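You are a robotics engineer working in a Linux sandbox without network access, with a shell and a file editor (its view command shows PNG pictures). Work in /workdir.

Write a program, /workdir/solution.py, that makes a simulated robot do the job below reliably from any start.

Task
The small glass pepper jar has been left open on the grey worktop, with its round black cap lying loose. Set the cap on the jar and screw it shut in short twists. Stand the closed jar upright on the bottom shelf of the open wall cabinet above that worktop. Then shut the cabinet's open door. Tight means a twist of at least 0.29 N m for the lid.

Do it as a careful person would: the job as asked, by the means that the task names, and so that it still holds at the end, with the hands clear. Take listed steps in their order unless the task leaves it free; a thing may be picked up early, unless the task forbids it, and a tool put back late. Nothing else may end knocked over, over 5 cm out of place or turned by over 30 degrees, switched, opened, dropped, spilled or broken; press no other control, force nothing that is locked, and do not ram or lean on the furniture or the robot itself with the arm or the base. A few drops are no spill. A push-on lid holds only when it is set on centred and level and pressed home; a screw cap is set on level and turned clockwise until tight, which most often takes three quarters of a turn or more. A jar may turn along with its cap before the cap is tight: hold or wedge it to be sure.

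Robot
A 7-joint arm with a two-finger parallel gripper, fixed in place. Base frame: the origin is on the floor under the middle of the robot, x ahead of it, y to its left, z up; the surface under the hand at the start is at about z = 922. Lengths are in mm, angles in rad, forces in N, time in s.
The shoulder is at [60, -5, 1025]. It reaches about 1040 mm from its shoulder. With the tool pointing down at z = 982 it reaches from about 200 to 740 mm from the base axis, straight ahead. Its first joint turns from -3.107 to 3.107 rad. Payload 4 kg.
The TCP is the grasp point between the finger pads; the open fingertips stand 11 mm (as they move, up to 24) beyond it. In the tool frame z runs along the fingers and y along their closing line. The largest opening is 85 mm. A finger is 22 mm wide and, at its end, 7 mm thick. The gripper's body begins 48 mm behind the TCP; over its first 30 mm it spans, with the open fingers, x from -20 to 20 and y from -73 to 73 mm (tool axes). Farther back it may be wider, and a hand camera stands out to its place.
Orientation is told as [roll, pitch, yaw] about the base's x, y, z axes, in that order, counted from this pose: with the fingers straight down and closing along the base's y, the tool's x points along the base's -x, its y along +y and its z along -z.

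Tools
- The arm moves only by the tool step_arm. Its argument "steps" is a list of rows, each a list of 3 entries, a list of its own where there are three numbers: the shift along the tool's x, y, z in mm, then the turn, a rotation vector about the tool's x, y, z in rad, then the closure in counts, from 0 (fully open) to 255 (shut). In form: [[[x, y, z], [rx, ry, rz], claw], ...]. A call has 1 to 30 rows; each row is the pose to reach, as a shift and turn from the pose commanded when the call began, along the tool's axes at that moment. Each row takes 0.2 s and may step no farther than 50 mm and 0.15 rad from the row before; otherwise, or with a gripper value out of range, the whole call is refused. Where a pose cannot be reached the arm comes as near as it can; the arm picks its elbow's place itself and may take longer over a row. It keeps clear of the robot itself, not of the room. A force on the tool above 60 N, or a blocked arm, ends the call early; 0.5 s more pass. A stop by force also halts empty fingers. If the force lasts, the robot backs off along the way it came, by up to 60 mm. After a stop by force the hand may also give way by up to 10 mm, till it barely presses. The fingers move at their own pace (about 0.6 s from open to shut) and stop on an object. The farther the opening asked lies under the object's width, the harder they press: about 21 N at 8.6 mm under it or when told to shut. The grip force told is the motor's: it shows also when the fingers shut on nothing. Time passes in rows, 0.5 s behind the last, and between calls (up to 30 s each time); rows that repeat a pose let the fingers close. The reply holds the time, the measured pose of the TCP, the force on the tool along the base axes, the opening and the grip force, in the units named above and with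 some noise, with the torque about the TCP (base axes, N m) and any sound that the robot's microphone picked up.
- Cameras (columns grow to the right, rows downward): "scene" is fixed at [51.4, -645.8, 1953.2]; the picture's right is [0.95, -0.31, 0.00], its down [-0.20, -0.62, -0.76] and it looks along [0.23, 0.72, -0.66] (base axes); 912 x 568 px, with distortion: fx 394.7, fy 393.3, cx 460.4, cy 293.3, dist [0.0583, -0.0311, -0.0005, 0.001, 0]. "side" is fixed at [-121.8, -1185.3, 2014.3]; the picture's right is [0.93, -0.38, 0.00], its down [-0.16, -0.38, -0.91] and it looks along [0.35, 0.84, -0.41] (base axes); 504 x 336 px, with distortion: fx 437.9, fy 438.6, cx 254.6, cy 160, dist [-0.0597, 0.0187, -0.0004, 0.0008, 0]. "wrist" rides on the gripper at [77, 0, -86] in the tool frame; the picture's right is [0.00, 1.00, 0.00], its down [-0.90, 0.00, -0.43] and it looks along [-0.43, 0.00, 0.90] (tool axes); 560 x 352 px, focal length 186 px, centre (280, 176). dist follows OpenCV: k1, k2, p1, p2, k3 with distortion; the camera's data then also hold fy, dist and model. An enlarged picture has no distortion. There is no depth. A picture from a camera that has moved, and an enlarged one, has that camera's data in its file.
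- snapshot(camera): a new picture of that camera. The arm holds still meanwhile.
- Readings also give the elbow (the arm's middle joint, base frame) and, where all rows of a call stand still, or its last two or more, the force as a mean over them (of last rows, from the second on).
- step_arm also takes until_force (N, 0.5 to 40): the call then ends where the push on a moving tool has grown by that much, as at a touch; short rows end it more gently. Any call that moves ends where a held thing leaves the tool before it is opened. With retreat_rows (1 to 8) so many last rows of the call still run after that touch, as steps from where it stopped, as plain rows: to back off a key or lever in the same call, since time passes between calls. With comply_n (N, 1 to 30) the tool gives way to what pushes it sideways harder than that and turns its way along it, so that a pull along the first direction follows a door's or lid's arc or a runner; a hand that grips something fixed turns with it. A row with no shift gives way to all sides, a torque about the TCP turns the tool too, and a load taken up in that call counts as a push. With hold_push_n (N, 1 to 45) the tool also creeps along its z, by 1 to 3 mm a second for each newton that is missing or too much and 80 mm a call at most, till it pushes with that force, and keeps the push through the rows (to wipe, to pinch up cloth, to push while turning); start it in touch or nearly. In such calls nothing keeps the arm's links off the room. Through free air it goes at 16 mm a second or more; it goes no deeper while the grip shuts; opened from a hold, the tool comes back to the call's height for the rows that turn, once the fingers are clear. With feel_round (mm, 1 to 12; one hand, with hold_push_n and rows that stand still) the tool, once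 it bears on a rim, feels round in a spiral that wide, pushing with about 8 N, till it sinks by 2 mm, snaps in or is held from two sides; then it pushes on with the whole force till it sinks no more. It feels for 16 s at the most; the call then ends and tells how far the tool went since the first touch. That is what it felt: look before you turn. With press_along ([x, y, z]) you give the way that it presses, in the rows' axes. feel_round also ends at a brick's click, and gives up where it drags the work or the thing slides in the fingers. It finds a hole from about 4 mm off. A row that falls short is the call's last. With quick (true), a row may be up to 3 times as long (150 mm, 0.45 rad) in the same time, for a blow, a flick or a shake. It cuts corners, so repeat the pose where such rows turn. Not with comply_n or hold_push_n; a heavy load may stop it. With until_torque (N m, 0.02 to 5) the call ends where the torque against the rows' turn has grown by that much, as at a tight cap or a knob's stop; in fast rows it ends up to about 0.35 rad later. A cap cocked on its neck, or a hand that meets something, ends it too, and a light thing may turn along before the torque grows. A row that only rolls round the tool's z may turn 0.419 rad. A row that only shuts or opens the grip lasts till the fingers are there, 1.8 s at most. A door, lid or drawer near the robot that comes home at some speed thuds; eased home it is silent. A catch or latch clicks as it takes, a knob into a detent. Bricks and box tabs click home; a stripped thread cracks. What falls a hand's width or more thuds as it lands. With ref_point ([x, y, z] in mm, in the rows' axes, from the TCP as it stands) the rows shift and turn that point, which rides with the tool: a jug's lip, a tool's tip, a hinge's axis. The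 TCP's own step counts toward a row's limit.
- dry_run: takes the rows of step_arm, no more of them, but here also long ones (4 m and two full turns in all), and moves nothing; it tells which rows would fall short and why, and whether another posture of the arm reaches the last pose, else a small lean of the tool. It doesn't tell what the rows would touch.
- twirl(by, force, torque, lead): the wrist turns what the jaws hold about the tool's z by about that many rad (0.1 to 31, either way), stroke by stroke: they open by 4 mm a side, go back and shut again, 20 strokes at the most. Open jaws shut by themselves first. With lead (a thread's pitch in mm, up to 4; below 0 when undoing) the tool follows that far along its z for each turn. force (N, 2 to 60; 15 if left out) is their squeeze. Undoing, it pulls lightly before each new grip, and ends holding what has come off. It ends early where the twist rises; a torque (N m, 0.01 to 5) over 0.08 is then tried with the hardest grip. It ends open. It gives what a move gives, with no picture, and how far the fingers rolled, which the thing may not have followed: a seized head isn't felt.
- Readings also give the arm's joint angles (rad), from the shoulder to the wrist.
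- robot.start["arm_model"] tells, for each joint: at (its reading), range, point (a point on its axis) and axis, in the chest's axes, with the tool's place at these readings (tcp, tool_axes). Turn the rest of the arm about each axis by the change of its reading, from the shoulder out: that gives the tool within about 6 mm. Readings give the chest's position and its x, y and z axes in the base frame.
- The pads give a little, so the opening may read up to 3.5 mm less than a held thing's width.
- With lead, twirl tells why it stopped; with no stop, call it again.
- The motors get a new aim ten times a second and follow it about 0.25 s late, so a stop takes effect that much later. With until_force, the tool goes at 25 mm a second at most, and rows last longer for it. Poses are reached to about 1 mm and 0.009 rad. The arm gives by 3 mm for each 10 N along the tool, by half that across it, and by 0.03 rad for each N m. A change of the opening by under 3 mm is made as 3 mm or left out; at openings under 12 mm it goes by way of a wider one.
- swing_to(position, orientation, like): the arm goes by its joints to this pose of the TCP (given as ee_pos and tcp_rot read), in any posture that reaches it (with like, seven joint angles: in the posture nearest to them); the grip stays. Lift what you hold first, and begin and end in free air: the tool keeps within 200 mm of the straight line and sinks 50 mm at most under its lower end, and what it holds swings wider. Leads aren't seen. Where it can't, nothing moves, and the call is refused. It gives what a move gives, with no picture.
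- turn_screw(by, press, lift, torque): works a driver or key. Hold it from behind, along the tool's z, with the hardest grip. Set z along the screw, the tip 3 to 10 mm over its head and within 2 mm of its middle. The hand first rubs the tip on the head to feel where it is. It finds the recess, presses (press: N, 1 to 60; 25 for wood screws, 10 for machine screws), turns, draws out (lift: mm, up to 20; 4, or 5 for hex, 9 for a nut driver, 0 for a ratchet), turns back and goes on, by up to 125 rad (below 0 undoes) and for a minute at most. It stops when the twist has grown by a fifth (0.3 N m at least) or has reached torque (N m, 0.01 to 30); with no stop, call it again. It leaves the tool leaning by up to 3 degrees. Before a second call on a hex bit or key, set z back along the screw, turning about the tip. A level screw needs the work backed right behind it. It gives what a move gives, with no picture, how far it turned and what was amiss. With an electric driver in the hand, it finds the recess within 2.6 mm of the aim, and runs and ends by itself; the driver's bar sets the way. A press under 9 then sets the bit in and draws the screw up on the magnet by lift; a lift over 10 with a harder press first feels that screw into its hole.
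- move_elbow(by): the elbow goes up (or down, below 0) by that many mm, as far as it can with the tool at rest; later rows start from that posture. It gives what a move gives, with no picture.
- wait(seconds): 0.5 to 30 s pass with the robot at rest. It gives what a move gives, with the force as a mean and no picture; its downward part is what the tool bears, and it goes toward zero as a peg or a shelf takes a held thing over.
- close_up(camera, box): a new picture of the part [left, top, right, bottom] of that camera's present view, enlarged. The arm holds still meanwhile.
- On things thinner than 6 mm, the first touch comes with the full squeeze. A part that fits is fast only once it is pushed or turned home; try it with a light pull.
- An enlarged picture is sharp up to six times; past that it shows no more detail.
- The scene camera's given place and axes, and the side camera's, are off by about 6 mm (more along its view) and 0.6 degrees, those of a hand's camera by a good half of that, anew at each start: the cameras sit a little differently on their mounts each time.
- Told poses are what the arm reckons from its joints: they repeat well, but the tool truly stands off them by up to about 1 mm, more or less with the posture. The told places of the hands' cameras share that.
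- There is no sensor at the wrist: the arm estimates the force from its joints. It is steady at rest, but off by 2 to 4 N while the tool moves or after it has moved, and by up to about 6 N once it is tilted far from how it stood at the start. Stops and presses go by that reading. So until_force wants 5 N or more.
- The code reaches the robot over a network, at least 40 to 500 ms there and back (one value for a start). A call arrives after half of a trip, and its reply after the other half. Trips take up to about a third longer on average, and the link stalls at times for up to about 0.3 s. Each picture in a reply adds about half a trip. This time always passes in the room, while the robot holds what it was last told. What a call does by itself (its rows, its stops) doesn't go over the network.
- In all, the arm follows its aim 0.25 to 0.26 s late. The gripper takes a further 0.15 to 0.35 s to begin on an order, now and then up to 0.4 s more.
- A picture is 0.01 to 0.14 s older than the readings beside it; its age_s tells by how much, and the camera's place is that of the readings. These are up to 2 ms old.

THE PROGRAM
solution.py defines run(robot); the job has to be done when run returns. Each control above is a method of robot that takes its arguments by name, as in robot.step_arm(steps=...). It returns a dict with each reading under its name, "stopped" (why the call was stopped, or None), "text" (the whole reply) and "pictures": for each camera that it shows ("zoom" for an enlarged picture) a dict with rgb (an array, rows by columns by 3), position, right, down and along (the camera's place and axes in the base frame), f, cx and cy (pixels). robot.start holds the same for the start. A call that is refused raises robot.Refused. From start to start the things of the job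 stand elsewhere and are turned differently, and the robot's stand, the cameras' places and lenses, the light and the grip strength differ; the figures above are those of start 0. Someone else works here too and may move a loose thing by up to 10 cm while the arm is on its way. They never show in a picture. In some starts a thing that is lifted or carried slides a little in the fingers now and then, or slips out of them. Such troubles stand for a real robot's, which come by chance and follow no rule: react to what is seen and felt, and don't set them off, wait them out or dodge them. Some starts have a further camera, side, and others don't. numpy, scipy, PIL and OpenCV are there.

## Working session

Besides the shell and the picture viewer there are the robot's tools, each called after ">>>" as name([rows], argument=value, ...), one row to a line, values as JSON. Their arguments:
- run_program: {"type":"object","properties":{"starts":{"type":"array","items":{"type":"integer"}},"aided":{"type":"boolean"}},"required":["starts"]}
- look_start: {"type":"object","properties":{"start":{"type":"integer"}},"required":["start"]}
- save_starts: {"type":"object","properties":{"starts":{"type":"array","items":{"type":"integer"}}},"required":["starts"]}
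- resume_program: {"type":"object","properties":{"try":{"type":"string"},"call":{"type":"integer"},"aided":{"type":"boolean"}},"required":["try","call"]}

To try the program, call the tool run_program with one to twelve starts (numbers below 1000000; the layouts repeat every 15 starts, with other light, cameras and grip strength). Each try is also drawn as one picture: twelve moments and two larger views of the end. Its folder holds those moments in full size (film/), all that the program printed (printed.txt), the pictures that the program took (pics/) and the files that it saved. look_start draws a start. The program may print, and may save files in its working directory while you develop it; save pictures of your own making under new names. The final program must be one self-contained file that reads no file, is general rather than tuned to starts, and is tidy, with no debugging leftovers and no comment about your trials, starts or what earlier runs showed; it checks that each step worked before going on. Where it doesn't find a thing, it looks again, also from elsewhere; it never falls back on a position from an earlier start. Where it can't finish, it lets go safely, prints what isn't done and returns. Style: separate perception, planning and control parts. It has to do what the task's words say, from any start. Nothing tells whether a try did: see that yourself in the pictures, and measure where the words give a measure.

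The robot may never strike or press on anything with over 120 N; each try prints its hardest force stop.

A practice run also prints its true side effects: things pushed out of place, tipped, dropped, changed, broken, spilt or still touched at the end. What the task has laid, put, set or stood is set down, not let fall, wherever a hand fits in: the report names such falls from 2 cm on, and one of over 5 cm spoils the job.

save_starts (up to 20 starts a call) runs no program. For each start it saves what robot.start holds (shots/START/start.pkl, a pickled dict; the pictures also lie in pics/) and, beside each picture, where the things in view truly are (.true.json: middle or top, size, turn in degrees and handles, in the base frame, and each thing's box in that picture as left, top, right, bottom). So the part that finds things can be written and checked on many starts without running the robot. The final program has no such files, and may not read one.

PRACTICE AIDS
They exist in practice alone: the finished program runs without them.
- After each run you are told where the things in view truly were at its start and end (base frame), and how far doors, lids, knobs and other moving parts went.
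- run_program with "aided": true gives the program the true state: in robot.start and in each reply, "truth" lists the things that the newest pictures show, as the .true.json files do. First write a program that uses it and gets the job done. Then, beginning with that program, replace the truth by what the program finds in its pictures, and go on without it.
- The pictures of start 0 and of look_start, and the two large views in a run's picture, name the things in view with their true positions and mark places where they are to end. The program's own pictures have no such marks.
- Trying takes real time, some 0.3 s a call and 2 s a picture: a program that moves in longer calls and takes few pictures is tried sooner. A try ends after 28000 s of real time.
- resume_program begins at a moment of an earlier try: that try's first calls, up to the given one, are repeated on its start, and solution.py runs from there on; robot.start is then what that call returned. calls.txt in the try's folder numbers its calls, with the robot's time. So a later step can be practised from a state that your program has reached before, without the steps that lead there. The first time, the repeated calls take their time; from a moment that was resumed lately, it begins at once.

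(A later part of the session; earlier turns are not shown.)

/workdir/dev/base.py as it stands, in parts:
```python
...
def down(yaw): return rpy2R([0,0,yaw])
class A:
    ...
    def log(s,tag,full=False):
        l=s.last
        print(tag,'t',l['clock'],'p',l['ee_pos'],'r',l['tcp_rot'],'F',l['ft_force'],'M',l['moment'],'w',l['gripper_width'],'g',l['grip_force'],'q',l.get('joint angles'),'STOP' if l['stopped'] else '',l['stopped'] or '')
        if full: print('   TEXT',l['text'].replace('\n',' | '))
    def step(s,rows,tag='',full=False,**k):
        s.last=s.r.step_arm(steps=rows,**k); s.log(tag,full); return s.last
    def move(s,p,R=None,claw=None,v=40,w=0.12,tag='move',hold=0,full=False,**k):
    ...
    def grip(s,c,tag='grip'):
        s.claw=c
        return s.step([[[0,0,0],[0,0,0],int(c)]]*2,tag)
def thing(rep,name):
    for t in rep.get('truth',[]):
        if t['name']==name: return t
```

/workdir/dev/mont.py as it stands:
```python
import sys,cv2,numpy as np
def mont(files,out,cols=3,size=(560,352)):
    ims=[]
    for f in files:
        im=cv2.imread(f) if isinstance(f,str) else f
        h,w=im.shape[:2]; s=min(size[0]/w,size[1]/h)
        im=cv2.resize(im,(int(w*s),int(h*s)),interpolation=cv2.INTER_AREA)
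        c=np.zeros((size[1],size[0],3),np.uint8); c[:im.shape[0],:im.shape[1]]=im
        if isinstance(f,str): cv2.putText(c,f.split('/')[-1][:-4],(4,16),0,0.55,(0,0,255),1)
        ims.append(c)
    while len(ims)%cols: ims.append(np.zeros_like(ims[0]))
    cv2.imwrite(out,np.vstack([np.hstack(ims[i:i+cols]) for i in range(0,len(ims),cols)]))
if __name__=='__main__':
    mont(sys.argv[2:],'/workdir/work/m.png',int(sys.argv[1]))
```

```bash
cd /workdir; sed 's/ q \[.*\]//' runs/004_start0/printed.txt | cut -c1-170; ls runs/004_start0/pics | grep zoom; wc -l runs/00[34]_start0/calls.txt
```

```text
     TRUTH jar [614.0, -56.0, 972.0] 1.0 0 lid [614.0, -56.0, 1017.0] -99.0 0 rel 260.0
move t 129.1 p [613.7, -55.9, 1061.6] r [0.0, -0.004, -2.883] F [0.0, 0.0, -0.9] M [0.01, 0.03, 0.01] w 42.1 g 20.9  
move t 129.9 p [613.8, -55.9, 1059.1] r [0.005, 0.003, -2.885] F [-2.1, 0.2, -0.6] M [0.22, -0.16, 0.06] w 42.1 g 20.8  
move t 131.9 p [614.0, -55.8, 1039.4] r [0.004, 0.003, -2.885] F [-0.9, 0.6, 0.5] M [0.12, 0.13, 0.12] w 42.1 g 21.2  
push t 134.2 p [615.3, -56.1, 1004.1] r [0.005, 0.009, -2.885] F [-0.9, -0.2, 4.9] M [0.18, -0.13, 0.04] w 42.1 g 20.6  
tw20 t 135.4 p [616.2, -56.1, 1001.3] r [0.005, 0.016, -2.969] F [-0.1, 0.9, 15.2] M [0.01, -0.24, 0.27] w 41.6 g 20.6  
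tw20 t 136.6 p [616.6, -56.4, 1001.2] r [0.003, 0.021, -3.059] F [-0.6, -1.1, 19.5] M [0.17, 0.09, 0.07] w 41.6 g 20.1  
     TRUTH jar [620.0, -56.0, 972.0] 20.0 0 lid [620.0, -56.0, 1017.0] -79.0 0 rel 261.0
tw20 t 138.0 p [616.8, -56.7, 1001.1] r [0.002, 0.022, 3.135] F [-1.1, 0.2, 18.0] M [0.02, -0.46, 0.07] w 41.6 g 20.9  
tw20 t 139.2 p [616.5, -57.1, 1001.0] r [0.002, 0.025, 3.045] F [-1.7, -0.9, 18.4] M [-0.13, -0.24, 0.27] w 41.6 g 21.1  
tw20 t 140.3 p [616.4, -56.8, 1000.8] r [-0.003, 0.025, 2.951] F [-2.4, -1.1, 18.4] M [0.01, -0.22, 0.26] w 41.6 g 20.9  
     TRUTH jar [620.0, -58.0, 972.0] 5.0 0 lid [620.0, -58.0, 1017.0] -95.0 0 rel 260.0
wait t 141.7 p [616.4, -56.7, 1000.8] r [-0.005, 0.025, 2.95] F [-2.3, -1.1, 18.6] M [0.01, -0.12, 0.23] w 41.6 g 20.4  
up t 143.3 p [614.6, -55.8, 1003.4] r [-0.005, 0.005, 2.95] F [-0.6, -1.6, -0.8] M [0.35, 0.03, 0.04] w 41.6 g 20.5  
wait t 144.5 p [614.8, -56.1, 1004.1] r [-0.005, 0.007, 2.948] F [-0.6, -1.8, -0.8] M [0.4, 0.02, 0.05] w 41.6 g 20.6  
up t 145.3 p [614.7, -56.0, 1014.5] r [-0.005, 0.007, 2.948] F [-2.4, -0.4, -2.4] M [0.08, -0.24, 0.09] w 41.6 g 20.5  
     TRUTH jar [618.0, -57.0, 985.0] 4.0 0 lid [618.0, -57.0, 1030.0] -95.0 0 rel 261.0
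move t 146.8 p [617.5, -57.4, 1061.7] r [0.002, -0.002, -2.885] F [-1.2, 0.0, -1.5] M [0.06, -0.08, -0.06] w 41.6 g 21.6  
move t 147.6 p [618.7, -56.7, 1057.9] r [0.0, -0.004, -2.878] F [0.1, -0.2, 1.1] M [-0.07, 0.31, 0.16] w 41.6 g 21.1  
move t 149.4 p [616.9, -56.7, 1038.9] r [0.0, -0.004, -2.878] F [-1.1, -0.9, 0.8] M [0.19, -0.01, 0.1] w 41.6 g 20.8  
push t 151.7 p [617.2, -57.3, 1000.8] r [0.0, 0.005, -2.876] F [-4.4, 0.1, 15.2] M [0.27, 0.12, 0.09] w 41.6 g 20.6  
tw32 t 152.9 p [618.9, -57.1, 992.7] r [-0.002, 0.014, -2.965] F [0.5, -1.9, 19.9] M [0.55, 0.18, 0.26] w 41.6 g 20.8  
tw32 t 154.1 p [618.7, -57.3, 992.6] r [-0.002, 0.014, -3.054] F [-5.4, 0.0, 30.0] M [0.15, 0.14, 0.35] w 41.6 g 21.0  
     TRUTH jar [621.0, -57.0, 972.0] 20.0 0 lid [621.0, -57.0, 1017.0] -80.0 0 rel 260.0
tw32 t 155.4 p [618.8, -57.2, 992.6] r [-0.002, 0.016, -3.14] F [-2.7, 0.2, 29.4] M [0.34, 0.32, 0.23] w 41.6 g 20.7  
tw32 t 156.6 p [619.2, -57.2, 992.5] r [-0.002, 0.019, 3.051] F [-3.3, -2.6, 31.9] M [0.6, 0.35, 0.18] w 41.6 g 20.4  
tw32 t 157.8 p [619.6, -57.0, 992.6] r [-0.002, 0.023, 2.962] F [-3.1, 0.6, 31.5] M [0.44, 0.3, 0.31] w 41.6 g 20.6  
     TRUTH jar [622.0, -58.0, 972.0] 5.0 0 lid [622.0, -58.0, 1017.0] -95.0 0 rel 260.0
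wait t 159.2 p [619.8, -57.0, 992.6] r [-0.002, 0.026, 2.958] F [-2.9, 0.8, 30.8] M [0.35, 0.2, 0.28] w 41.6 g 20.7  
up t 160.8 p [617.5, -57.0, 996.0] r [0.001, -0.007, 2.955] F [-1.0, -1.1, -0.3] M [0.15, 0.0, 0.01] w 41.6 g 20.9  
wait t 161.9 p [617.6, -57.0, 996.1] r [0.002, -0.005, 2.955] F [-0.6, -1.0, -0.1] M [0.14, 0.06, -0.02] w 41.6 g 21.1  
up t 162.7 p [617.5, -56.7, 1005.7] r [0.002, -0.005, 2.955] F [-0.7, -0.3, -1.9] M [0.16, -0.11, -0.09] w 41.6 g 20.8  
     TRUTH jar [619.0, -57.0, 985.0] 4.0 2 lid [620.0, -57.0, 1030.0] -95.0 2 rel 261.0
move t 164.3 p [619.8, -57.4, 1062.9] r [0.004, -0.001, -2.879] F [-1.6, -1.4, -0.3] M [0.22, -0.23, 0.07] w 41.6 g 21.1  
move t 165.1 p [620.2, -56.6, 1057.7] r [-0.005, 0.005, -2.89] F [-0.6, -0.6, 0.1] M [0.33, -0.04, -0.05] w 41.6 g 21.3  
move t 166.9 p [620.3, -57.3, 1039.5] r [-0.005, 0.005, -2.89] F [-1.9, -1.9, 0.4] M [0.45, -0.12, 0.15] w 41.6 g 20.7  
push t 169.2 p [620.1, -56.7, 992.9] r [-0.005, 0.007, -2.89] F [-2.7, -1.8, 2.7] M [0.46, -0.47, 0.15] w 41.6 g 20.7  
tw45 t 170.4 p [620.5, -55.8, 992.5] r [-0.002, 0.023, -2.974] F [-9.0, -0.3, 26.3] M [0.56, -0.39, 0.19] w 41.6 g 20.8  
tw45 t 171.6 p [622.1, -55.0, 991.7] r [0.002, 0.039, -3.063] F [-8.4, 3.4, 41.7] M [-0.09, -0.22, 0.21] w 42.1 g 20.4  
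     TRUTH jar [624.0, -55.0, 972.0] 20.0 0 lid [624.0, -55.0, 1017.0] -80.0 0 rel 260.0
tw45 t 173.0 p [623.5, -54.5, 991.3] r [0.002, 0.044, 3.133] F [-6.1, 2.6, 43.2] M [0.16, -0.16, 0.32] w 42.3 g 20.4  
tw45 t 174.2 p [624.7, -53.9, 991.2] r [0.0, 0.045, 3.046] F [-2.4, 3.1, 43.6] M [0.1, -0.15, 0.29] w 42.3 g 20.3  
tw45 t 175.3 p [625.6, -53.9, 990.5] r [-0.01, 0.046, 2.957] F [-1.1, 3.2, 41.7] M [0.07, -0.25, 0.25] w 42.8 g 20.2  
     TRUTH jar [627.0, -54.0, 972.0] 6.0 0 lid [627.0, -54.0, 1017.0] -94.0 0 rel 260.0
wait t 176.7 p [625.6, -53.9, 990.4] r [-0.01, 0.045, 2.953] F [-2.0, 3.3, 42.6] M [-0.01, -0.32, 0.19] w 42.8 g 20.2  
up t 178.3 p [619.5, -57.0, 994.1] r [-0.005, 0.0, 2.946] F [-1.1, -0.1, -1.0] M [0.32, -0.1, 0.1] w 42.8 g 20.0  
wait t 179.5 p [619.8, -56.9, 994.7] r [-0.005, 0.0, 2.946] F [-1.0, -0.2, -1.1] M [0.32, -0.08, 0.1] w 42.8 g 20.7  
up t 180.3 p [619.4, -57.0, 1005.2] r [-0.005, 0.0, 2.946] F [-2.1, 1.3, -1.3] M [-0.17, -0.17, -0.09] w 42.8 g 20.7  
     TRUTH jar [621.0, -58.0, 986.0] 5.0 1 lid [622.0, -58.0, 1031.0] -95.0 1 rel 260.0
116_zoom.json
116_zoom.png
134_zoom.json
134_zoom.png
152_zoom.json
152_zoom.png
 101 runs/003_start0/calls.txt
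 140 runs/004_start0/calls.txt
 241 total
```

>>> resume_program(try="runs/003_start0", call=101, aided=true)

```text
start 0: the program ran to its end; ended at 200 s after 52 calls; force stops 0; side effects: spice jar/cap is still touched; picture: runs/005_start0/film.png
truly, at the start (base frame, mm): spice jar middle [615.0, -54.0, 972.0], turned -155.0 degrees; near wall cabinet left door middle [448.0, 237.0, 1748.0], turned to 90.0 degrees (shut 0.0, open 100.0); lid middle [550.0, -100.0, 931.0], turned 0.0 degrees; near base cabinet drawer middle [612.0, -48.0, 772.0], slid to 0.0 (shut 0.0, open 360.0)
truly, at the end (base frame, mm): spice jar middle [626.0, -50.0, 972.0], turned -113.0 degrees; near wall cabinet left door middle [448.0, 237.0, 1748.0], turned to 90.0 degrees (shut 0.0, open 100.0); lid middle [626.0, -50.0, 1017.0], turned 143.0 degrees; near base cabinet drawer middle [612.0, -48.0, 772.0], slid to 0.0 (shut 0.0, open 360.0)
truly, parts that move: near wall cabinet left door turns from 0 (shut) to 100 (open) degrees: 90 at the start, 90 to 90 on the way, 90 at the end; near base cabinet drawer slides from 0 (shut) to 360 (open) mm: 0 at the start, 0 to 0 on the way, 0 at the end
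9] M [0.29, 0.14, 0.05] w 23.2 g 0.1 q [-0.188, 0.653, -0.197, 0.908, 0.119, 1.592, 0.29]  
move t 185.4 p [621.6, -56.8, 1049.6] r [0.0, 0.0, -2.885] F [-1.3, -0.4, 1.5] M [0.27, -0.07, 0.12] w 23.2 g 0.1 q [-0.19, 0.649, -0.195, 0.939, 0.119, 1.564, 0.288] STOP stopped in row 6: the force on the tool changed by as much as was asked; the commanded pose now lies on the row's line, as far along as the tool got
push t 188.3 p [621.2, -56.7, 1048.1] r [0.005, 0.019, -2.885] F [-9.2, -1.4, 39.5] M [0.34, 0.27, 0.19] w 31.3 g 0.1 q [-0.194, 0.634, -0.197, 0.976, 0.117, 1.524, 0.288]  
tw45 t 189.5 p [622.9, -56.0, 1016.9] r [0.0, 0.011, -2.967] F [-1.8, 1.0, 12.6] M [-0.02, 0.03, 0.01] w 88.1 g 0.0 q [-0.188, 0.648, -0.178, 1.045, 0.105, 1.447, 0.208]  
tw45 t 190.7 p [623.5, -55.2, 1012.0] r [0.002, 0.019, -3.058] F [-3.3, 1.4, 27.4] M [0.13, 0.06, 0.26] w 88.1 g 0.1 q [-0.176, 0.642, -0.155, 1.068, 0.094, 1.419, 0.124]  
     TRUTH jar [623.0, -55.0, 972.0] -102.0 0 lid [623.0, -55.0, 1017.0] 156.0 0 rel 258.0
tw45 t 192.1 p [624.5, -54.9, 1011.9] r [0.004, 0.033, -3.142] F [-4.8, 0.4, 43.4] M [0.29, 0.07, 0.41] w 88.1 g 0.0 q [-0.168, 0.634, -0.136, 1.084, 0.084, 1.396, 0.045]  
tw45 t 193.3 p [625.5, -54.7, 1012.0] r [0.002, 0.035, 3.052] F [-2.8, 1.9, 44.7] M [0.04, 0.11, 0.36] w 88.1 g 0.0 q [-0.155, 0.634, -0.115, 1.08, 0.072, 1.396, -0.035]  
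tw45 t 194.5 p [626.3, -54.9, 1011.9] r [0.0, 0.035, 2.963] F [-0.9, 1.0, 45.3] M [0.22, 0.36, 0.32] w 88.1 g 0.0 q [-0.143, 0.634, -0.093, 1.08, 0.059, 1.396, -0.117]  
     TRUTH jar [625.0, -55.0, 972.0] -115.0 0 lid [625.0, -55.0, 1017.0] 141.0 0 rel 256.0
wait t 195.9 p [626.3, -55.0, 1011.9] r [0.0, 0.036, 2.96] F [-0.7, 1.0, 45.3] M [0.23, 0.38, 0.23] w 88.1 g 0.0 q [-0.143, 0.634, -0.091, 1.082, 0.058, 1.395, -0.12]  
up t 197.5 p [622.5, -57.0, 1019.6] r [-0.004, 0.003, 2.948] F [0.1, -0.5, 5.5] M [0.08, 0.08, -0.06] w 87.6 g 0.8 q [-0.147, 0.644, -0.087, 1.033, 0.051, 1.463, -0.122]  
wait t 198.7 p [622.6, -57.0, 1019.5] r [-0.002, 0.003, 2.948] F [0.1, -0.3, 5.7] M [0.05, 0.08, -0.08] w 87.6 g 0.8 q [-0.147, 0.646, -0.087, 1.031, 0.051, 1.463, -0.122]  
up t 200.1 p [623.0, -56.6, 1033.5] r [-0.004, 0.009, 2.948] F [-1.5, -0.2, 3.9] M [0.02, -0.12, 0.15] w 38.0 g 6.2 q [-0.145, 0.639, -0.087, 1.0, 0.049, 1.497, -0.122] STOP stopped in row 1: the held thing left the tool; the commanded pose is now the measured one
     TRUTH jar [626.0, -53.0, 973.0] -113.0 2 lid [626.0, -51.0, 1017.0] 143.0 2 rel 256.0
```

```bash
cd /workdir; sed 's/ q \[.*\]//' runs/005_start0/printed.txt | cut -c1-150 | head -42; python3 dev/mont.py 3 runs/005_start0/pics/*zoom.png
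```

```text
     TRUTH jar [618.0, -55.0, 972.0] -46.0 0 lid [618.0, -55.0, 1017.0] -146.0 0 rel 260.0
move t 147.8 p [617.7, -54.6, 1061.8] r [0.002, 0.0, -2.877] F [-1.1, 0.1, 2.6] M [0.06, 0.04, 0.16] w 23.2 g 0.1  
move t 148.6 p [618.0, -55.7, 1057.9] r [0.002, 0.0, -2.885] F [-1.5, -0.5, 1.1] M [0.25, -0.14, 0.2] w 23.2 g 0.1  
move t 150.3 p [617.4, -54.8, 1049.6] r [0.002, 0.0, -2.885] F [-0.5, -0.1, 0.3] M [0.11, -0.01, 0.11] w 23.2 g 0.0 STOP stopped in row 6: the force o
push t 152.7 p [617.0, -54.8, 1049.0] r [0.003, 0.009, -2.885] F [-4.1, -0.4, 19.7] M [0.17, 0.09, 0.13] w 23.9 g 1.0  
tw20 t 153.8 p [617.8, -54.4, 1049.2] r [-0.001, 0.01, -2.97] F [-4.2, -1.2, 19.7] M [0.26, 0.06, 0.22] w 23.9 g 1.7  
tw20 t 155.0 p [618.5, -53.6, 1049.3] r [0.002, 0.014, -3.058] F [-1.9, -0.7, 20.5] M [0.26, -0.08, 0.09] w 23.9 g 0.7  
     TRUTH jar [619.0, -53.0, 972.0] -56.0 0 lid [619.0, -53.0, 1017.0] -156.0 0 rel 260.0
tw20 t 156.4 p [618.8, -53.9, 1049.3] r [0.002, 0.014, 3.136] F [-2.7, -0.6, 21.7] M [0.22, -0.08, 0.19] w 23.9 g 1.6  
tw20 t 157.6 p [619.0, -54.5, 1049.3] r [-0.001, 0.012, 3.044] F [-0.7, -1.7, 20.2] M [0.52, 0.27, 0.17] w 23.9 g 1.6  
tw20 t 158.8 p [619.2, -54.9, 1049.3] r [-0.005, 0.012, 2.953] F [-2.0, -0.1, 20.2] M [0.15, -0.05, 0.28] w 23.9 g 1.4  
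     TRUTH jar [620.0, -54.0, 972.0] -71.0 0 lid [620.0, -54.0, 1017.0] -171.0 0 rel 260.0
wait t 160.1 p [619.2, -54.9, 1049.3] r [-0.003, 0.012, 2.951] F [-2.1, 0.0, 20.2] M [0.14, -0.06, 0.26] w 23.9 g 0.9  
up t 161.7 p [617.9, -54.9, 1052.2] r [-0.002, -0.002, 2.95] F [0.6, 0.7, 0.6] M [0.0, 0.24, 0.04] w 23.2 g 0.1  
wait t 162.9 p [617.7, -54.9, 1052.1] r [-0.002, -0.002, 2.95] F [0.4, 0.6, 0.6] M [0.02, 0.23, 0.03] w 23.2 g 0.0  
up t 163.7 p [617.8, -54.8, 1062.1] r [-0.002, -0.002, 2.95] F [-1.7, 0.2, 0.3] M [0.2, -0.08, -0.23] w 23.2 g 0.1  
     TRUTH jar [620.0, -54.0, 972.0] -71.0 0 lid [620.0, -54.0, 1017.0] -171.0 0 rel 260.0
move t 165.3 p [619.5, -54.7, 1061.3] r [-0.002, -0.002, -2.883] F [-0.6, -1.0, 2.6] M [0.3, 0.03, 0.08] w 23.2 g 0.0  
move t 166.1 p [620.6, -53.6, 1057.9] r [-0.002, -0.002, -2.885] F [-1.8, -0.3, 1.4] M [0.17, -0.16, 0.15] w 23.2 g 0.0  
move t 167.8 p [620.4, -53.9, 1049.6] r [-0.002, 0.0, -2.885] F [-1.7, -0.8, 1.8] M [0.15, -0.22, 0.17] w 23.2 g 0.5 STOP stopped in row 6: the force 
push t 170.2 p [619.7, -52.9, 1048.8] r [0.016, 0.014, -2.885] F [-5.1, -0.7, 31.7] M [0.2, 0.04, 0.21] w 26.0 g 3.9  
tw32 t 171.3 p [620.7, -52.9, 1048.7] r [0.011, 0.019, -2.964] F [-3.4, 0.2, 31.9] M [0.11, 0.35, 0.25] w 25.5 g 3.9  
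tw32 t 172.5 p [621.5, -53.2, 1048.9] r [0.012, 0.019, -3.058] F [-2.8, -0.9, 31.4] M [0.2, 0.2, 0.26] w 25.5 g 3.8  
     TRUTH jar [622.0, -54.0, 972.0] -80.0 0 lid [622.0, -54.0, 1017.0] 179.0 0 rel 259.0
tw32 t 173.9 p [621.8, -53.9, 1048.7] r [0.007, 0.024, 3.129] F [-0.9, -1.7, 29.8] M [-0.06, 0.03, 0.3] w 25.3 g 3.6  
tw32 t 175.1 p [621.9, -54.4, 1048.7] r [0.009, 0.025, 3.047] F [-0.5, -3.3, 32.4] M [0.29, 0.25, 0.27] w 25.5 g 4.3  
tw32 t 176.3 p [622.1, -55.3, 1048.9] r [0.01, 0.019, 2.953] F [-0.7, -1.1, 31.3] M [-0.13, 0.29, 0.04] w 25.5 g 4.2  
     TRUTH jar [622.0, -57.0, 972.0] -95.0 0 lid [622.0, -57.0, 1017.0] 163.0 0 rel 258.0
wait t 177.6 p [622.1, -55.2, 1048.9] r [0.01, 0.019, 2.95] F [-0.6, -1.1, 31.1] M [-0.09, 0.27, 0.01] w 25.5 g 4.4  
up t 179.3 p [620.7, -53.4, 1051.8] r [0.007, -0.004, 2.948] F [0.0, 0.2, 1.0] M [0.05, 0.01, 0.14] w 23.2 g 0.0 STOP stopped in row 5: the held thing
wait t 180.6 p [620.8, -53.5, 1051.9] r [0.007, -0.004, 2.948] F [0.0, 0.3, 0.9] M [0.06, -0.02, 0.15] w 23.2 g 0.0  
up t 181.3 p [620.7, -53.5, 1061.8] r [0.007, -0.002, 2.948] F [-1.1, -0.2, 1.3] M [0.29, -0.15, -0.02] w 23.2 g 0.0  
     TRUTH jar [622.0, -57.0, 972.0] -96.0 0 lid [622.0, -57.0, 1017.0] 163.0 0 rel 259.0
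move t 182.9 p [621.6, -57.0, 1062.8] r [0.0, 0.0, -2.883] F [-0.7, 2.3, 1.2] M [-0.15, 0.03, 0.02] w 23.2 g 0.1  
move t 183.7 p [622.9, -56.8, 1057.5] r [0.0, -0.002, -2.885] F [-0.2, -0.7, 0.9] M [0.29, 0.14, 0.05] w 23.2 g 0.1  
move t 185.4 p [621.6, -56.8, 1049.6] r [0.0, 0.0, -2.885] F [-1.3, -0.4, 1.5] M [0.27, -0.07, 0.12] w 23.2 g 0.1 STOP stopped in row 6: the force on 
push t 188.3 p [621.2, -56.7, 1048.1] r [0.005, 0.019, -2.885] F [-9.2, -1.4, 39.5] M [0.34, 0.27, 0.19] w 31.3 g 0.1  
tw45 t 189.5 p [622.9, -56.0, 1016.9] r [0.0, 0.011, -2.967] F [-1.8, 1.0, 12.6] M [-0.02, 0.03, 0.01] w 88.1 g 0.0  
tw45 t 190.7 p [623.5, -55.2, 1012.0] r [0.002, 0.019, -3.058] F [-3.3, 1.4, 27.4] M [0.13, 0.06, 0.26] w 88.1 g 0.1  
     TRUTH jar [623.0, -55.0, 972.0] -102.0 0 lid [623.0, -55.0, 1017.0] 156.0 0 rel 258.0
tw45 t 192.1 p [624.5, -54.9, 1011.9] r [0.004, 0.033, -3.142] F [-4.8, 0.4, 43.4] M [0.29, 0.07, 0.41] w 88.1 g 0.0  
tw45 t 193.3 p [625.5, -54.7, 1012.0] r [0.002, 0.035, 3.052] F [-2.8, 1.9, 44.7] M [0.04, 0.11, 0.36] w 88.1 g 0.0  
```

```bash
cd /workdir && ls runs/005_start0/film runs/005_start0/pics | tr '\n' ' '; python3 - <<'EOF'
import cv2,glob,sys
sys.path.insert(0,'dev')
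from mont import mont
z=sorted(glob.glob('runs/005_start0/pics/*zoom.png'))
s=sorted(glob.glob('runs/005_start0/pics/*scene.png'))
ims=[z[0]]+[cv2.resize(cv2.imread(f)[290:410,520:660],None,fx=3,fy=3,interpolation=cv2.INTER_CUBIC) for f in (s[-6],s[-2])]
mont(ims,'work/m.png',3)
EOF
```

```text
runs/005_start0/film: 00_126s.png 01_133s.png 02_146s.png 03_146s.png 04_155s.png 05_159s.png 06_173s.png 07_173s.png 08_181s.png 09_191s.png 10_200s.png 11_200s.png  runs/005_start0/pics: 128_scene.json 128_scene.png 129_scene.json 129_scene.png 133_zoom.json 133_zoom.png 138_scene.json 138_scene.png 142_scene.json 142_scene.png 147_scene.json 147_scene.png 151_zoom.json 151_zoom.png 156_scene.json 156_scene.png 160_scene.json 160_scene.png 165_scene.json 165_scene.png 169_zoom.json 169_zoom.png 173_scene.json 173_scene.png 177_scene.json 177_scene.png 182_scene.json 182_scene.png 
```

View /workdir/work/m.png

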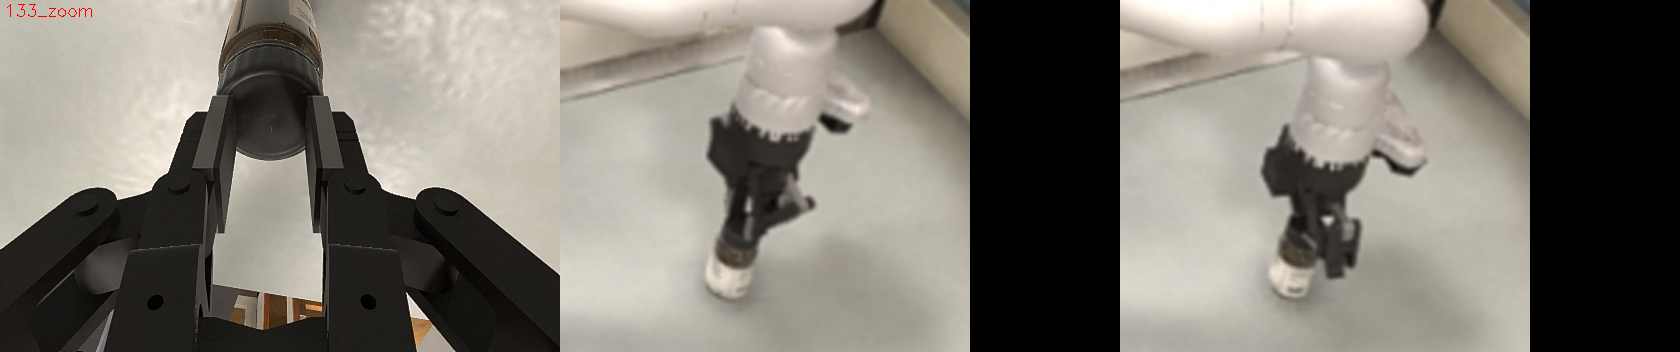

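```bash
cd /workdir && cat > dev/e4.py <<'EOF'
def tr(robot,a=None,cam='wrist'):
    r=robot.snapshot(camera=cam)
    j=thing(r,'spice jar'); l=thing(r,'lid')
    if j and l: print('     TRUTH jar',j['centre'],j['yaw'],j['tilt'],'lid',l['centre'],l['yaw'],l['tilt'],'rel',(l['yaw']-j['yaw'])%360)
    else: print('     TRUTH',j,l)
    return j,l
def run(robot):
    a=A(robot); a.claw=255
    a.grip(90); a.move([615,-54,1031],down(3.3))
    for i in range(2):
        a.last=robot.twirl(by=6.0,force=15,torque=0.32,lead=3.0); a.log('twirl',True)
        j,l=tr(robot)
    res=[]
    for i,push in enumerate((12,22)*6):
        c=l['centre']
        a.move([c[0],c[1],1028],down(3.3),claw=90)
        a.move([c[0],c[1],1028],down(3.3),claw=90)
        a.grip(255)
        a.step([[[0,0,0],[0,0,0],255]]*4+[[[0,0,0],[0,0,0.06*k],255] for k in range(1,5)],'tw%d'%push,hold_push_n=push)
        m1=a.last['moment'][2]; f1=a.last['ft_force'][2]
        a.last=robot.wait(seconds=0.5); m2=a.last['moment'][2]
        a.grip(90); m3=a.last['moment'][2]
        a.last=robot.wait(seconds=0.5); m4=a.last['moment'][2]; f4=a.last['ft_force'][2]
        print('CAL',push,round(f1-f4,1),m1,m2,m3,m4,a.last['ee_pos'])
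        if i%2: j,l=tr(robot)
    a.grip(0)
    a.move([c[0],c[1],1080])
    a.move([c[0],c[1],1080])
EOF
cat dev/base.py dev/e4.py > solution.py
```

```text
(no output)
```

>>> resume_program(try="runs/002_start0", call=13, aided=true)

```text
start 0: the program ran to its end; ended at 206 s after 99 calls; force stops 0; side effects: none; picture: runs/006_start0/film.png
truly, at the start (base frame, mm): spice jar middle [615.0, -54.0, 972.0], turned -155.0 degrees; near wall cabinet left door middle [448.0, 237.0, 1748.0], turned to 90.0 degrees (shut 0.0, open 100.0); lid middle [550.0, -100.0, 931.0], turned 0.0 degrees; near base cabinet drawer middle [612.0, -48.0, 772.0], slid to 0.0 (shut 0.0, open 360.0)
truly, at the end (base frame, mm): spice jar middle [607.0, -42.0, 972.0], turned -111.0 degrees; near wall cabinet left door middle [448.0, 237.0, 1748.0], turned to 90.0 degrees (shut 0.0, open 100.0); lid middle [607.0, -42.0, 1018.0], turned -124.0 degrees; near base cabinet drawer middle [612.0, -48.0, 772.0], slid to 0.0 (shut 0.0, open 360.0)
truly, parts that move: near wall cabinet left door turns from 0 (shut) to 100 (open) degrees: 90 at the start, 90 to 90 on the way, 90 at the end; near base cabinet drawer slides from 0 (shut) to 360 (open) mm: 0 at the start, 0 to 0 on the way, 0 at the end
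jar [606.0, -42.0, 972.0] -111.0 0 lid [606.0, -42.0, 1018.0] -96.0 0 rel 15.0
move t 183.5 p [605.4, -41.7, 1012.7] r [-0.003, -0.017, -2.988] F [0.1, -0.7, 1.1] M [0.26, 0.1, 0.08] w 54.7 g 0.0 q [-0.115, 0.614, -0.072, 1.107, 0.042, 1.438, 0.204]  
move t 184.3 p [605.8, -41.9, 1028.1] r [0.0, 0.002, -2.979] F [-0.8, 0.6, 0.0] M [0.14, 0.07, 0.07] w 55.2 g 0.1 q [-0.117, 0.595, -0.075, 1.094, 0.04, 1.454, 0.213]  
grip t 185.9 p [605.8, -41.8, 1028.6] r [0.0, 0.0, -2.979] F [0.1, -0.5, 0.8] M [0.35, 0.16, 0.09] w 38.9 g 21.0 q [-0.117, 0.595, -0.073, 1.089, 0.042, 1.457, 0.213]  
tw12 t 188.2 p [605.9, -41.9, 1028.4] r [0.0, 0.005, 3.063] F [-3.4, 0.1, 12.5] M [0.12, 0.0, 0.15] w 38.9 g 20.8 q [-0.089, 0.59, -0.019, 1.096, 0.01, 1.45, -0.007]  
grip t 191.1 p [605.8, -41.8, 1028.5] r [0.0, 0.003, 3.063] F [-1.3, -0.1, 1.8] M [0.1, -0.13, 0.11] w 54.7 g 0.0 q [-0.089, 0.59, -0.019, 1.096, 0.01, 1.45, -0.005]  
CAL 12 10.7 0.15 0.12 0.11 0.11 [605.8, -41.8, 1028.4]
move t 193.2 p [605.7, -42.1, 1019.9] r [-0.002, -0.004, -2.983] F [-1.1, 1.2, 1.8] M [-0.11, 0.0, 0.08] w 54.7 g 0.0 q [-0.117, 0.602, -0.072, 1.107, 0.038, 1.438, 0.211]  
move t 194.0 p [606.6, -42.4, 1029.1] r [0.002, 0.005, -2.985] F [0.3, 0.1, 0.9] M [0.22, 0.2, 0.17] w 54.7 g 0.1 q [-0.115, 0.593, -0.07, 1.093, 0.04, 1.452, 0.209]  
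grip t 196.1 p [606.7, -42.3, 1028.9] r [0.0, 0.005, -2.985] F [-0.6, 0.1, 0.4] M [0.19, 0.03, 0.18] w 38.9 g 20.6 q [-0.115, 0.593, -0.072, 1.093, 0.04, 1.452, 0.209]  
tw22 t 198.2 p [606.6, -42.3, 1028.5] r [0.0, 0.014, 3.06] F [-6.1, -0.6, 21.9] M [-0.13, 0.14, 0.12] w 38.9 g 20.9 q [-0.087, 0.588, -0.016, 1.103, 0.009, 1.438, -0.009]  
grip t 201.2 p [607.1, -42.5, 1028.6] r [-0.002, 0.016, 3.06] F [-1.2, 1.1, 0.2] M [0.0, -0.08, 0.12] w 55.2 g 0.0 q [-0.089, 0.585, -0.016, 1.108, 0.007, 1.433, -0.007]  
CAL 22 21.6 0.12 0.09 0.12 0.12 [607.1, -42.5, 1028.5]
     TRUTH jar [607.0, -42.0, 972.0] -111.0 0 lid [607.0, -42.0, 1018.0] -124.0 0 rel 347.0
grip t 204.0 p [607.1, -42.4, 1028.5] r [-0.002, 0.016, 3.06] F [-1.2, 1.0, 0.3] M [0.0, -0.07, 0.15] w 85.1 g 0.0 q [-0.089, 0.585, -0.016, 1.108, 0.007, 1.433, -0.007]  
move t 205.0 p [605.8, -41.0, 1064.3] r [0.005, 0.005, 3.06] F [-1.4, -1.0, -0.4] M [0.29, -0.09, 0.18] w 85.1 g 0.0 q [-0.08, 0.581, -0.012, 0.997, 0.012, 1.557, -0.012]  
move t 205.8 p [605.5, -42.6, 1080.5] r [0.005, 0.007, 3.058] F [-0.4, 0.4, 0.4] M [0.01, 0.07, 0.21] w 85.1 g 0.0 q [-0.082, 0.583, -0.01, 0.946, 0.01, 1.607, -0.009]
```

```bash
cd /workdir; grep -E "CAL|TRUTH|TEXT" runs/006_start0/printed.txt | sed 's/chest position.*1.0\]\]//' | cut -c1-900; tail -1 runs/006_start0/calls.txt
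```

```text
   TEXT clock: 44.4 | ee_pos: [615.0, -53.7, 1030.4] | tcp_rot: [-0.003, 0.005, 0.434] | ft_force: [-1.3, 0.3, 1.4] | mean force: [-1.38, 0.07, 1.58] | moment: [0.06, -0.03, 0.1] | gripper_width: 58.0 | grip_force: 0.1 | joint angles: [0.099, 0.634, 0.405, 1.045, -0.229, 1.506, -2.457] | elbow: [310.1, 18.9, 1362.1] |  | fingers rolled: 6.004 | strokes: 3
     TRUTH jar [615.0, -54.0, 972.0] -130.0 0 lid [615.0, -54.0, 1019.0] 10.0 0 rel 140.0
   TEXT clock: 77.7 | ee_pos: [613.9, -51.5, 1030.9] | tcp_rot: [0.0, 0.007, 0.716] | ft_force: [-0.6, -1.1, 0.6] | mean force: [-0.58, -1.21, 0.83] | moment: [0.24, 0.12, 0.1] | gripper_width: 58.9 | grip_force: 0.0 | joint angles: [0.133, 0.639, 0.471, 1.049, -0.269, 1.513, -2.154] | elbow: [312.0, 27.9, 1361.0] |  | fingers rolled: 6.004 | strokes: 3
     TRUTH jar [603.0, -44.0, 973.0] -102.0 5 lid [606.0, -47.0, 1020.0] 37.0 5 rel 139.0
CAL 12 11.6 0.28 0.24 0.27 0.25 [606.7, -46.7, 1028.4]
CAL 22 21.6 0.05 0.05 0.09 0.09 [607.4, -44.4, 1027.6]
     TRUTH jar [602.0, -41.0, 972.0] -103.0 0 lid [602.0, -41.0, 1019.0] 13.0 0 rel 116.0
CAL 12 10.0 0.03 0.12 0.12 0.13 [602.6, -41.2, 1027.4]
CAL 22 20.8 0.14 0.11 0.01 0.03 [602.6, -41.3, 1027.6]
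     TRUTH jar [603.0, -41.0, 972.0] -103.0 0 lid [603.0, -41.0, 1019.0] -14.0 0 rel 89.0
CAL 12 10.9 0.1 0.09 0.05 0.05 [603.1, -41.3, 1029.1]
CAL 22 20.1 0.1 0.08 0.16 0.15 [603.9, -41.6, 1028.3]
     TRUTH jar [603.0, -42.0, 972.0] -105.0 0 lid [603.0, -42.0, 1019.0] -41.0 0 rel 64.0
CAL 12 11.5 0.14 0.13 0.11 0.12 [603.5, -41.8, 1028.2]
CAL 22 20.9 0.14 0.14 0.11 0.06 [603.5, -42.1, 1027.3]
     TRUTH jar [605.0, -42.0, 972.0] -110.0 0 lid [605.0, -42.0, 1018.0] -69.0 0 rel 41.0
CAL 12 11.9 0.13 0.12 0.08 0.05 [604.4, -41.7, 1028.1]
CAL 22 20.4 0.1 0.1 0.01 0.01 [605.5, -42.1, 1027.8]
     TRUTH jar [606.0, -42.0, 972.0] -111.0 0 lid [606.0, -42.0, 1018.0] -96.0 0 rel 15.0
CAL 12 10.7 0.15 0.12 0.11 0.11 [605.8, -41.8, 1028.4]
CAL 22 21.6 0.12 0.09 0.12 0.12 [607.1, -42.5, 1028.5]
     TRUTH jar [607.0, -42.0, 972.0] -111.0 0 lid [607.0, -42.0, 1018.0] -124.0 0 rel 347.0
112 205.8 s step_arm
```

```bash
cd /workdir && sed -i "s/^        print(tag,'t',l\['clock'\].*/        if VERB[0]: print(tag,'t',l['clock'],'p',l['ee_pos'],'r',l['tcp_rot'],'F',l['ft_force'],'M',l['moment'],'w',l['gripper_width'],'g',l['grip_force'],'q',l.get('joint angles'),'STOP' if l['stopped'] else '',l['stopped'] or '')/; s/^R0=/VERB=[1]\nR0=/" dev/base.py && cat > dev/e5.py <<'EOF'
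def tr(robot,a=None,cam='wrist'):
    r=robot.snapshot(camera=cam)
    j=thing(r,'spice jar'); l=thing(r,'lid')
    if j and l: print('     TRUTH jar',j['centre'],j['yaw'],j['tilt'],'lid',l['centre'],l['yaw'],l['tilt'],'rel',(l['yaw']-j['yaw'])%360)
    else: print('     TRUTH',j,l)
    return j,l
def run(robot):
    a=A(robot); a.claw=90
    j,l=tr(robot)
    VERB[0]=0
    for i,push in enumerate((12,22)*4):
        c=l['centre']
        a.move([c[0],c[1],1028],down(3.3),claw=90)
        a.move([c[0],c[1],1028],down(3.3),claw=90)
        a.grip(255)
        a.step([[[0,0,0],[0,0,0],255]]*4+[[[0,0,0],[0,0,0.06*k],255] for k in range(1,4)],'tw%d'%push,hold_push_n=push)
        m1=a.last['moment'][2]; f1=a.last['ft_force'][2]
        a.grip(90); m3=a.last['moment'][2]
        a.last=robot.wait(seconds=0.5); m4=a.last['moment'][2]; f4=a.last['ft_force'][2]
        print('CAL',push,round(f1-f4,1),m1,m3,m4,a.last['ee_pos'])
        a.step([[[0,0,-0.7*push],[0,0,0],90]])
        if i%2: j,l=tr(robot)
    VERB[0]=1
    a.move([c[0],c[1],1065])
    for claw,push in ((255,45),(218,45)):
        c=np.array(l['centre'])
        a.move([c[0],c[1],1062],down(3.4),claw=claw); a.move([c[0],c[1],1058],down(3.4))
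        a.move([c[0],c[1],1040],v=3,until_force=6)
        a.step([[[0,0,0],[0,0,0],claw]]*8,'push',hold_push_n=push)
        robot.close_up(camera='wrist',box=[200,150,360,310])
        for i in range(6):
            a.step([[[0,0,0],[0,0,0.035*k],claw] for k in range(1,4)],'tw%d'%push,hold_push_n=push)
            if i in (1,5): j,l=tr(robot)
        a.step([[[0,0,-push*0.8*k/5],[0,0,0],claw] for k in range(1,6)],'up')
        a.step([[[0,0,-10],[0,0,0],claw]],'up')
        j,l=tr(robot)
EOF
cat dev/base.py dev/e5.py > solution.py
```

```text
(no output)
```

>>> resume_program(try="runs/003_start0", call=101, aided=true)

```text
start 0: the program ran to its end; ended at 257 s after 94 calls; force stops 0; side effects: none; picture: runs/007_start0/film.png
truly, at the start (base frame, mm): spice jar middle [615.0, -54.0, 972.0], turned -155.0 degrees; near wall cabinet left door middle [448.0, 237.0, 1748.0], turned to 90.0 degrees (shut 0.0, open 100.0); lid middle [550.0, -100.0, 931.0], turned 0.0 degrees; near base cabinet drawer middle [612.0, -48.0, 772.0], slid to 0.0 (shut 0.0, open 360.0)
truly, at the end (base frame, mm): spice jar middle [622.0, -69.0, 972.0], turned -165.0 degrees; near wall cabinet left door middle [448.0, 237.0, 1748.0], turned to 90.0 degrees (shut 0.0, open 100.0); lid middle [622.0, -69.0, 1017.0], turned 90.0 degrees; near base cabinet drawer middle [612.0, -48.0, 772.0], slid to 0.0 (shut 0.0, open 360.0)
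truly, parts that move: near wall cabinet left door turns from 0 (shut) to 100 (open) degrees: 90 at the start, 90 to 90 on the way, 90 at the end; near base cabinet drawer slides from 0 (shut) to 360 (open) mm: 0 at the start, 0 to 0 on the way, 0 at the end
0.0, -0.2, 0.9] M [0.22, -0.01, 0.03] w 12.0 g 0.1 q [-0.192, 0.644, -0.161, 0.906, 0.096, 1.599, 0.321]  
move t 242.6 p [620.9, -66.1, 1058.8] r [0.0, 0.0, -2.88] F [-1.0, -0.5, 0.7] M [0.25, -0.15, 0.08] w 12.0 g 0.1 q [-0.19, 0.646, -0.161, 0.911, 0.098, 1.59, 0.325]  
move t 244.4 p [620.1, -66.9, 1050.0] r [0.0, 0.0, -2.88] F [-1.3, 0.3, 2.1] M [0.12, -0.18, 0.19] w 12.0 g 0.1 q [-0.194, 0.644, -0.161, 0.944, 0.096, 1.56, 0.325] STOP stopped in row 6: the force on the tool changed by as much as was asked; the commanded pose now lies on the row's line, as far along as the tool got
push t 246.6 p [619.5, -66.4, 1049.3] r [0.012, 0.019, -2.88] F [-7.6, -0.1, 44.1] M [0.15, 0.19, 0.18] w 13.6 g 2.8 q [-0.194, 0.625, -0.161, 0.983, 0.098, 1.52, 0.321]  
tw45 t 248.0 p [620.4, -66.4, 1049.4] r [0.005, 0.021, -2.976] F [-4.6, 0.7, 45.2] M [0.14, 0.49, 0.38] w 13.6 g 3.0 q [-0.185, 0.627, -0.14, 0.976, 0.082, 1.522, 0.236]  
tw45 t 249.3 p [620.9, -66.7, 1049.4] r [0.002, 0.026, -3.084] F [-4.1, 0.3, 45.3] M [0.12, 0.29, 0.26] w 13.6 g 2.9 q [-0.176, 0.623, -0.115, 0.979, 0.066, 1.517, 0.136]  
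     TRUTH jar [622.0, -66.0, 972.0] -142.0 0 lid [622.0, -66.0, 1017.0] 114.0 0 rel 256.0
tw45 t 250.6 p [621.3, -67.1, 1049.5] r [0.001, 0.03, 3.091] F [-3.0, -0.1, 43.6] M [0.11, 0.18, 0.3] w 13.6 g 2.7 q [-0.164, 0.62, -0.089, 0.984, 0.052, 1.511, 0.038]  
tw45 t 251.8 p [621.6, -67.5, 1049.5] r [0.0, 0.026, 2.99] F [-2.2, -0.7, 45.0] M [-0.09, 0.32, 0.27] w 13.6 g 2.5 q [-0.152, 0.623, -0.066, 0.977, 0.04, 1.518, -0.054]  
tw45 t 253.1 p [621.6, -67.9, 1049.2] r [-0.002, 0.028, 2.883] F [-1.0, -0.3, 43.8] M [0.02, 0.31, 0.25] w 13.6 g 2.8 q [-0.14, 0.62, -0.04, 0.983, 0.026, 1.513, -0.152]  
tw45 t 254.3 p [621.4, -68.5, 1049.2] r [-0.005, 0.03, 2.782] F [-2.3, -1.7, 44.9] M [0.03, 0.38, 0.22] w 13.6 g 2.8 q [-0.131, 0.618, -0.017, 0.986, 0.014, 1.51, -0.243]  
     TRUTH jar [622.0, -68.0, 972.0] -164.0 0 lid [622.0, -68.0, 1017.0] 90.0 0 rel 254.0
up t 256.2 p [619.5, -66.9, 1052.5] r [-0.002, 0.0, 2.772] F [-0.8, -1.0, 0.1] M [0.24, 0.04, 0.01] w 12.0 g 0.1 q [-0.129, 0.634, -0.014, 0.944, 0.007, 1.564, -0.253] STOP stopped in row 5: the held thing left the tool; the commanded pose is now the measured one
up t 257.0 p [619.2, -66.7, 1062.9] r [-0.002, 0.0, 2.772] F [-0.4, 1.4, -0.5] M [0.01, 0.1, 0.15] w 12.0 g 0.1 q [-0.127, 0.632, -0.014, 0.913, 0.007, 1.595, -0.251]  
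     TRUTH jar [622.0, -69.0, 972.0] -165.0 0 lid [622.0, -69.0, 1017.0] 90.0 0 rel 255.0
```

```bash
cd /workdir; sed 's/ q \[.*\]//' runs/007_start0/printed.txt | cut -c1-140 | grep -v ^move | head -32
```

```text
     TRUTH jar [618.0, -55.0, 972.0] -46.0 0 lid [618.0, -55.0, 1017.0] -146.0 0 rel 260.0
CAL 12 10.9 0.15 0.08 0.1 [618.5, -56.0, 1028.2]
CAL 22 20.2 -0.05 -0.17 -0.15 [619.2, -55.2, 1027.9]
     TRUTH jar [620.0, -55.0, 972.0] -66.0 0 lid [620.0, -55.0, 1017.0] -166.0 0 rel 260.0
CAL 12 9.8 0.03 0.0 -0.02 [619.7, -55.5, 1028.2]
CAL 22 20.8 0.18 0.15 0.14 [622.2, -55.3, 1027.7]
     TRUTH jar [620.0, -67.0, 973.0] -86.0 5 lid [619.0, -63.0, 1018.0] 174.0 5 rel 260.0
CAL 12 11.2 0.11 0.07 0.08 [619.5, -61.9, 1029.1]
CAL 22 23.0 0.18 0.09 0.08 [619.5, -65.5, 1026.9]
     TRUTH jar [618.0, -68.0, 972.0] -105.0 0 lid [618.0, -68.0, 1017.0] 155.0 0 rel 260.0
CAL 12 11.5 0.1 -0.03 -0.04 [618.6, -69.6, 1027.6]
CAL 22 21.2 0.04 -0.08 -0.07 [619.4, -67.8, 1028.7]
     TRUTH jar [619.0, -68.0, 972.0] -125.0 0 lid [619.0, -68.0, 1017.0] 135.0 0 rel 260.0
push t 229.9 p [618.9, -68.3, 1049.0] r [0.014, 0.014, -2.888] F [-7.1, 0.1, 45.3] M [0.08, 0.47, 0.18] w 0.0 g 10.8  
tw45 t 231.2 p [619.3, -68.4, 1049.1] r [0.012, 0.023, -2.988] F [-3.8, -0.9, 41.9] M [0.05, 0.36, 0.27] w 0.0 g 11.3  
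tw45 t 232.4 p [619.5, -69.1, 1048.8] r [0.012, 0.024, -3.088] F [-6.1, -2.5, 45.7] M [0.12, 0.25, 0.28] w 0.0 g 10.8  
     TRUTH jar [620.0, -67.0, 972.0] -128.0 0 lid [620.0, -67.0, 1017.0] 130.0 0 rel 258.0
tw45 t 233.7 p [619.6, -70.0, 1049.1] r [0.009, 0.025, 3.089] F [-4.7, -1.3, 44.9] M [0.01, 0.51, 0.41] w 0.0 g 11.3  
tw45 t 234.9 p [619.7, -71.0, 1049.1] r [0.004, 0.022, 2.983] F [-3.6, -2.9, 44.0] M [0.0, 0.39, 0.34] w 0.0 g 11.5  
tw45 t 236.1 p [619.6, -71.5, 1049.0] r [0.005, 0.021, 2.882] F [-6.1, -3.7, 45.3] M [0.09, 0.32, 0.35] w 0.0 g 11.1  
tw45 t 237.3 p [619.1, -71.5, 1048.9] r [0.002, 0.028, 2.775] F [-5.4, -2.8, 44.0] M [-0.11, 0.32, 0.21] w 0.0 g 10.7  
     TRUTH jar [620.0, -67.0, 972.0] -131.0 0 lid [620.0, -67.0, 1017.0] 126.0 0 rel 257.0
up t 239.1 p [618.5, -67.7, 1052.5] r [0.005, -0.003, 2.772] F [-1.4, -0.8, 1.3] M [0.17, -0.1, 0.02] w 0.0 g 16.7  
up t 239.8 p [619.0, -68.0, 1063.2] r [0.005, -0.002, 2.772] F [-1.9, -0.6, -0.2] M [0.2, -0.21, 0.09] w 0.0 g 16.9  
     TRUTH jar [620.0, -67.0, 972.0] -131.0 0 lid [620.0, -67.0, 1017.0] 126.0 0 rel 257.0
push t 246.6 p [619.5, -66.4, 1049.3] r [0.012, 0.019, -2.88] F [-7.6, -0.1, 44.1] M [0.15, 0.19, 0.18] w 13.6 g 2.8  
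tw45 t 248.0 p [620.4, -66.4, 1049.4] r [0.005, 0.021, -2.976] F [-4.6, 0.7, 45.2] M [0.14, 0.49, 0.38] w 13.6 g 3.0  
tw45 t 249.3 p [620.9, -66.7, 1049.4] r [0.002, 0.026, -3.084] F [-4.1, 0.3, 45.3] M [0.12, 0.29, 0.26] w 13.6 g 2.9  
     TRUTH jar [622.0, -66.0, 972.0] -142.0 0 lid [622.0, -66.0, 1017.0] 114.0 0 rel 256.0
tw45 t 250.6 p [621.3, -67.1, 1049.5] r [0.001, 0.03, 3.091] F [-3.0, -0.1, 43.6] M [0.11, 0.18, 0.3] w 13.6 g 2.7  
tw45 t 251.8 p [621.6, -67.5, 1049.5] r [0.0, 0.026, 2.99] F [-2.2, -0.7, 45.0] M [-0.09, 0.32, 0.27] w 13.6 g 2.5  
tw45 t 253.1 p [621.6, -67.9, 1049.2] r [-0.002, 0.028, 2.883] F [-1.0, -0.3, 43.8] M [0.02, 0.31, 0.25] w 13.6 g 2.8  
```

```bash
cd /workdir && tail -1 runs/007_start0/calls.txt && cat > dev/e6.py <<'EOF'
def tr(robot,a=None,cam='wrist'):
    r=robot.snapshot(camera=cam)
    j=thing(r,'spice jar'); l=thing(r,'lid')
    if j and l: print('     TRUTH jar',j['centre'],j['yaw'],j['tilt'],'lid',l['centre'],l['yaw'],l['tilt'],'rel',(l['yaw']-j['yaw'])%360)
    else: print('     TRUTH',j,l)
    return j,l
def run(robot):
    a=A(robot); a.claw=0
    j,l=tr(robot); c=np.array(l['centre'])
    VERB[0]=0
    claw=218
    a.move([c[0],c[1],1062],down(4.2),claw=claw)
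    M=[]
    for i in range(16):
        a.step([[[0,0,0],[0,0,0.06*k],claw] for k in range(1,3)]); M.append(a.last['moment'][2])
    print('FREE',M,np.mean(M))
    for push in (45,55):
        a.move([c[0],c[1],1062],down(4.2),claw=claw); a.move([c[0],c[1],1058],down(4.2))
        a.move([c[0],c[1],1040],v=3,until_force=6)
        a.step([[[0,0,0],[0,0,0],claw]]*8,'push',hold_push_n=45)
        M=[];F=[]
        dz=(push-45)*0.6
        if dz: a.step([[[0,0,dz*k/3],[0,0,0],claw] for k in range(1,4)])
        for i in range(16):
            dz=float(np.clip((push-a.last['ft_force'][2])*0.25,-2,1))
            a.step([[[0,0,dz*k/2],[0,0,0.06*k],claw] for k in range(1,3)]); M.append(a.last['moment'][2]); F.append(a.last['ft_force'][2])
            if a.last['stopped']: print(a.last['stopped']); break
            if i%4==3: j,l=tr(robot); print('   ',a.last['ee_pos'],a.last['tcp_rot'],a.last['ft_force'],a.last['gripper_width'])
        print('PUSH',push,M,np.mean(M),F)
        a.step([[[0,0,-push*0.8*k/5],[0,0,0],claw] for k in range(1,6)],'up')
        a.step([[[0,0,-10],[0,0,0],claw]],'up')
        j,l=tr(robot); c=np.array(l['centre'])
    VERB[0]=1
    a.move([c[0],c[1],1062],down(3.14),claw=30); a.move([c[0],c[1],1062],down(3.14))
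    a.move([c[0],c[1],1000],v=10,until_force=6); a.grip(255)
    for sgn in (1,-1,1,-1):
        for i in range(2):
            a.step([[[0,sgn*4*k,0],[0,0,0],255] for k in range(1,5)],'drag',hold_push_n=14)
        tr(robot)
EOF
cat dev/base.py dev/e6.py > solution.py
```

```text
195 257.1 s snapshot
```

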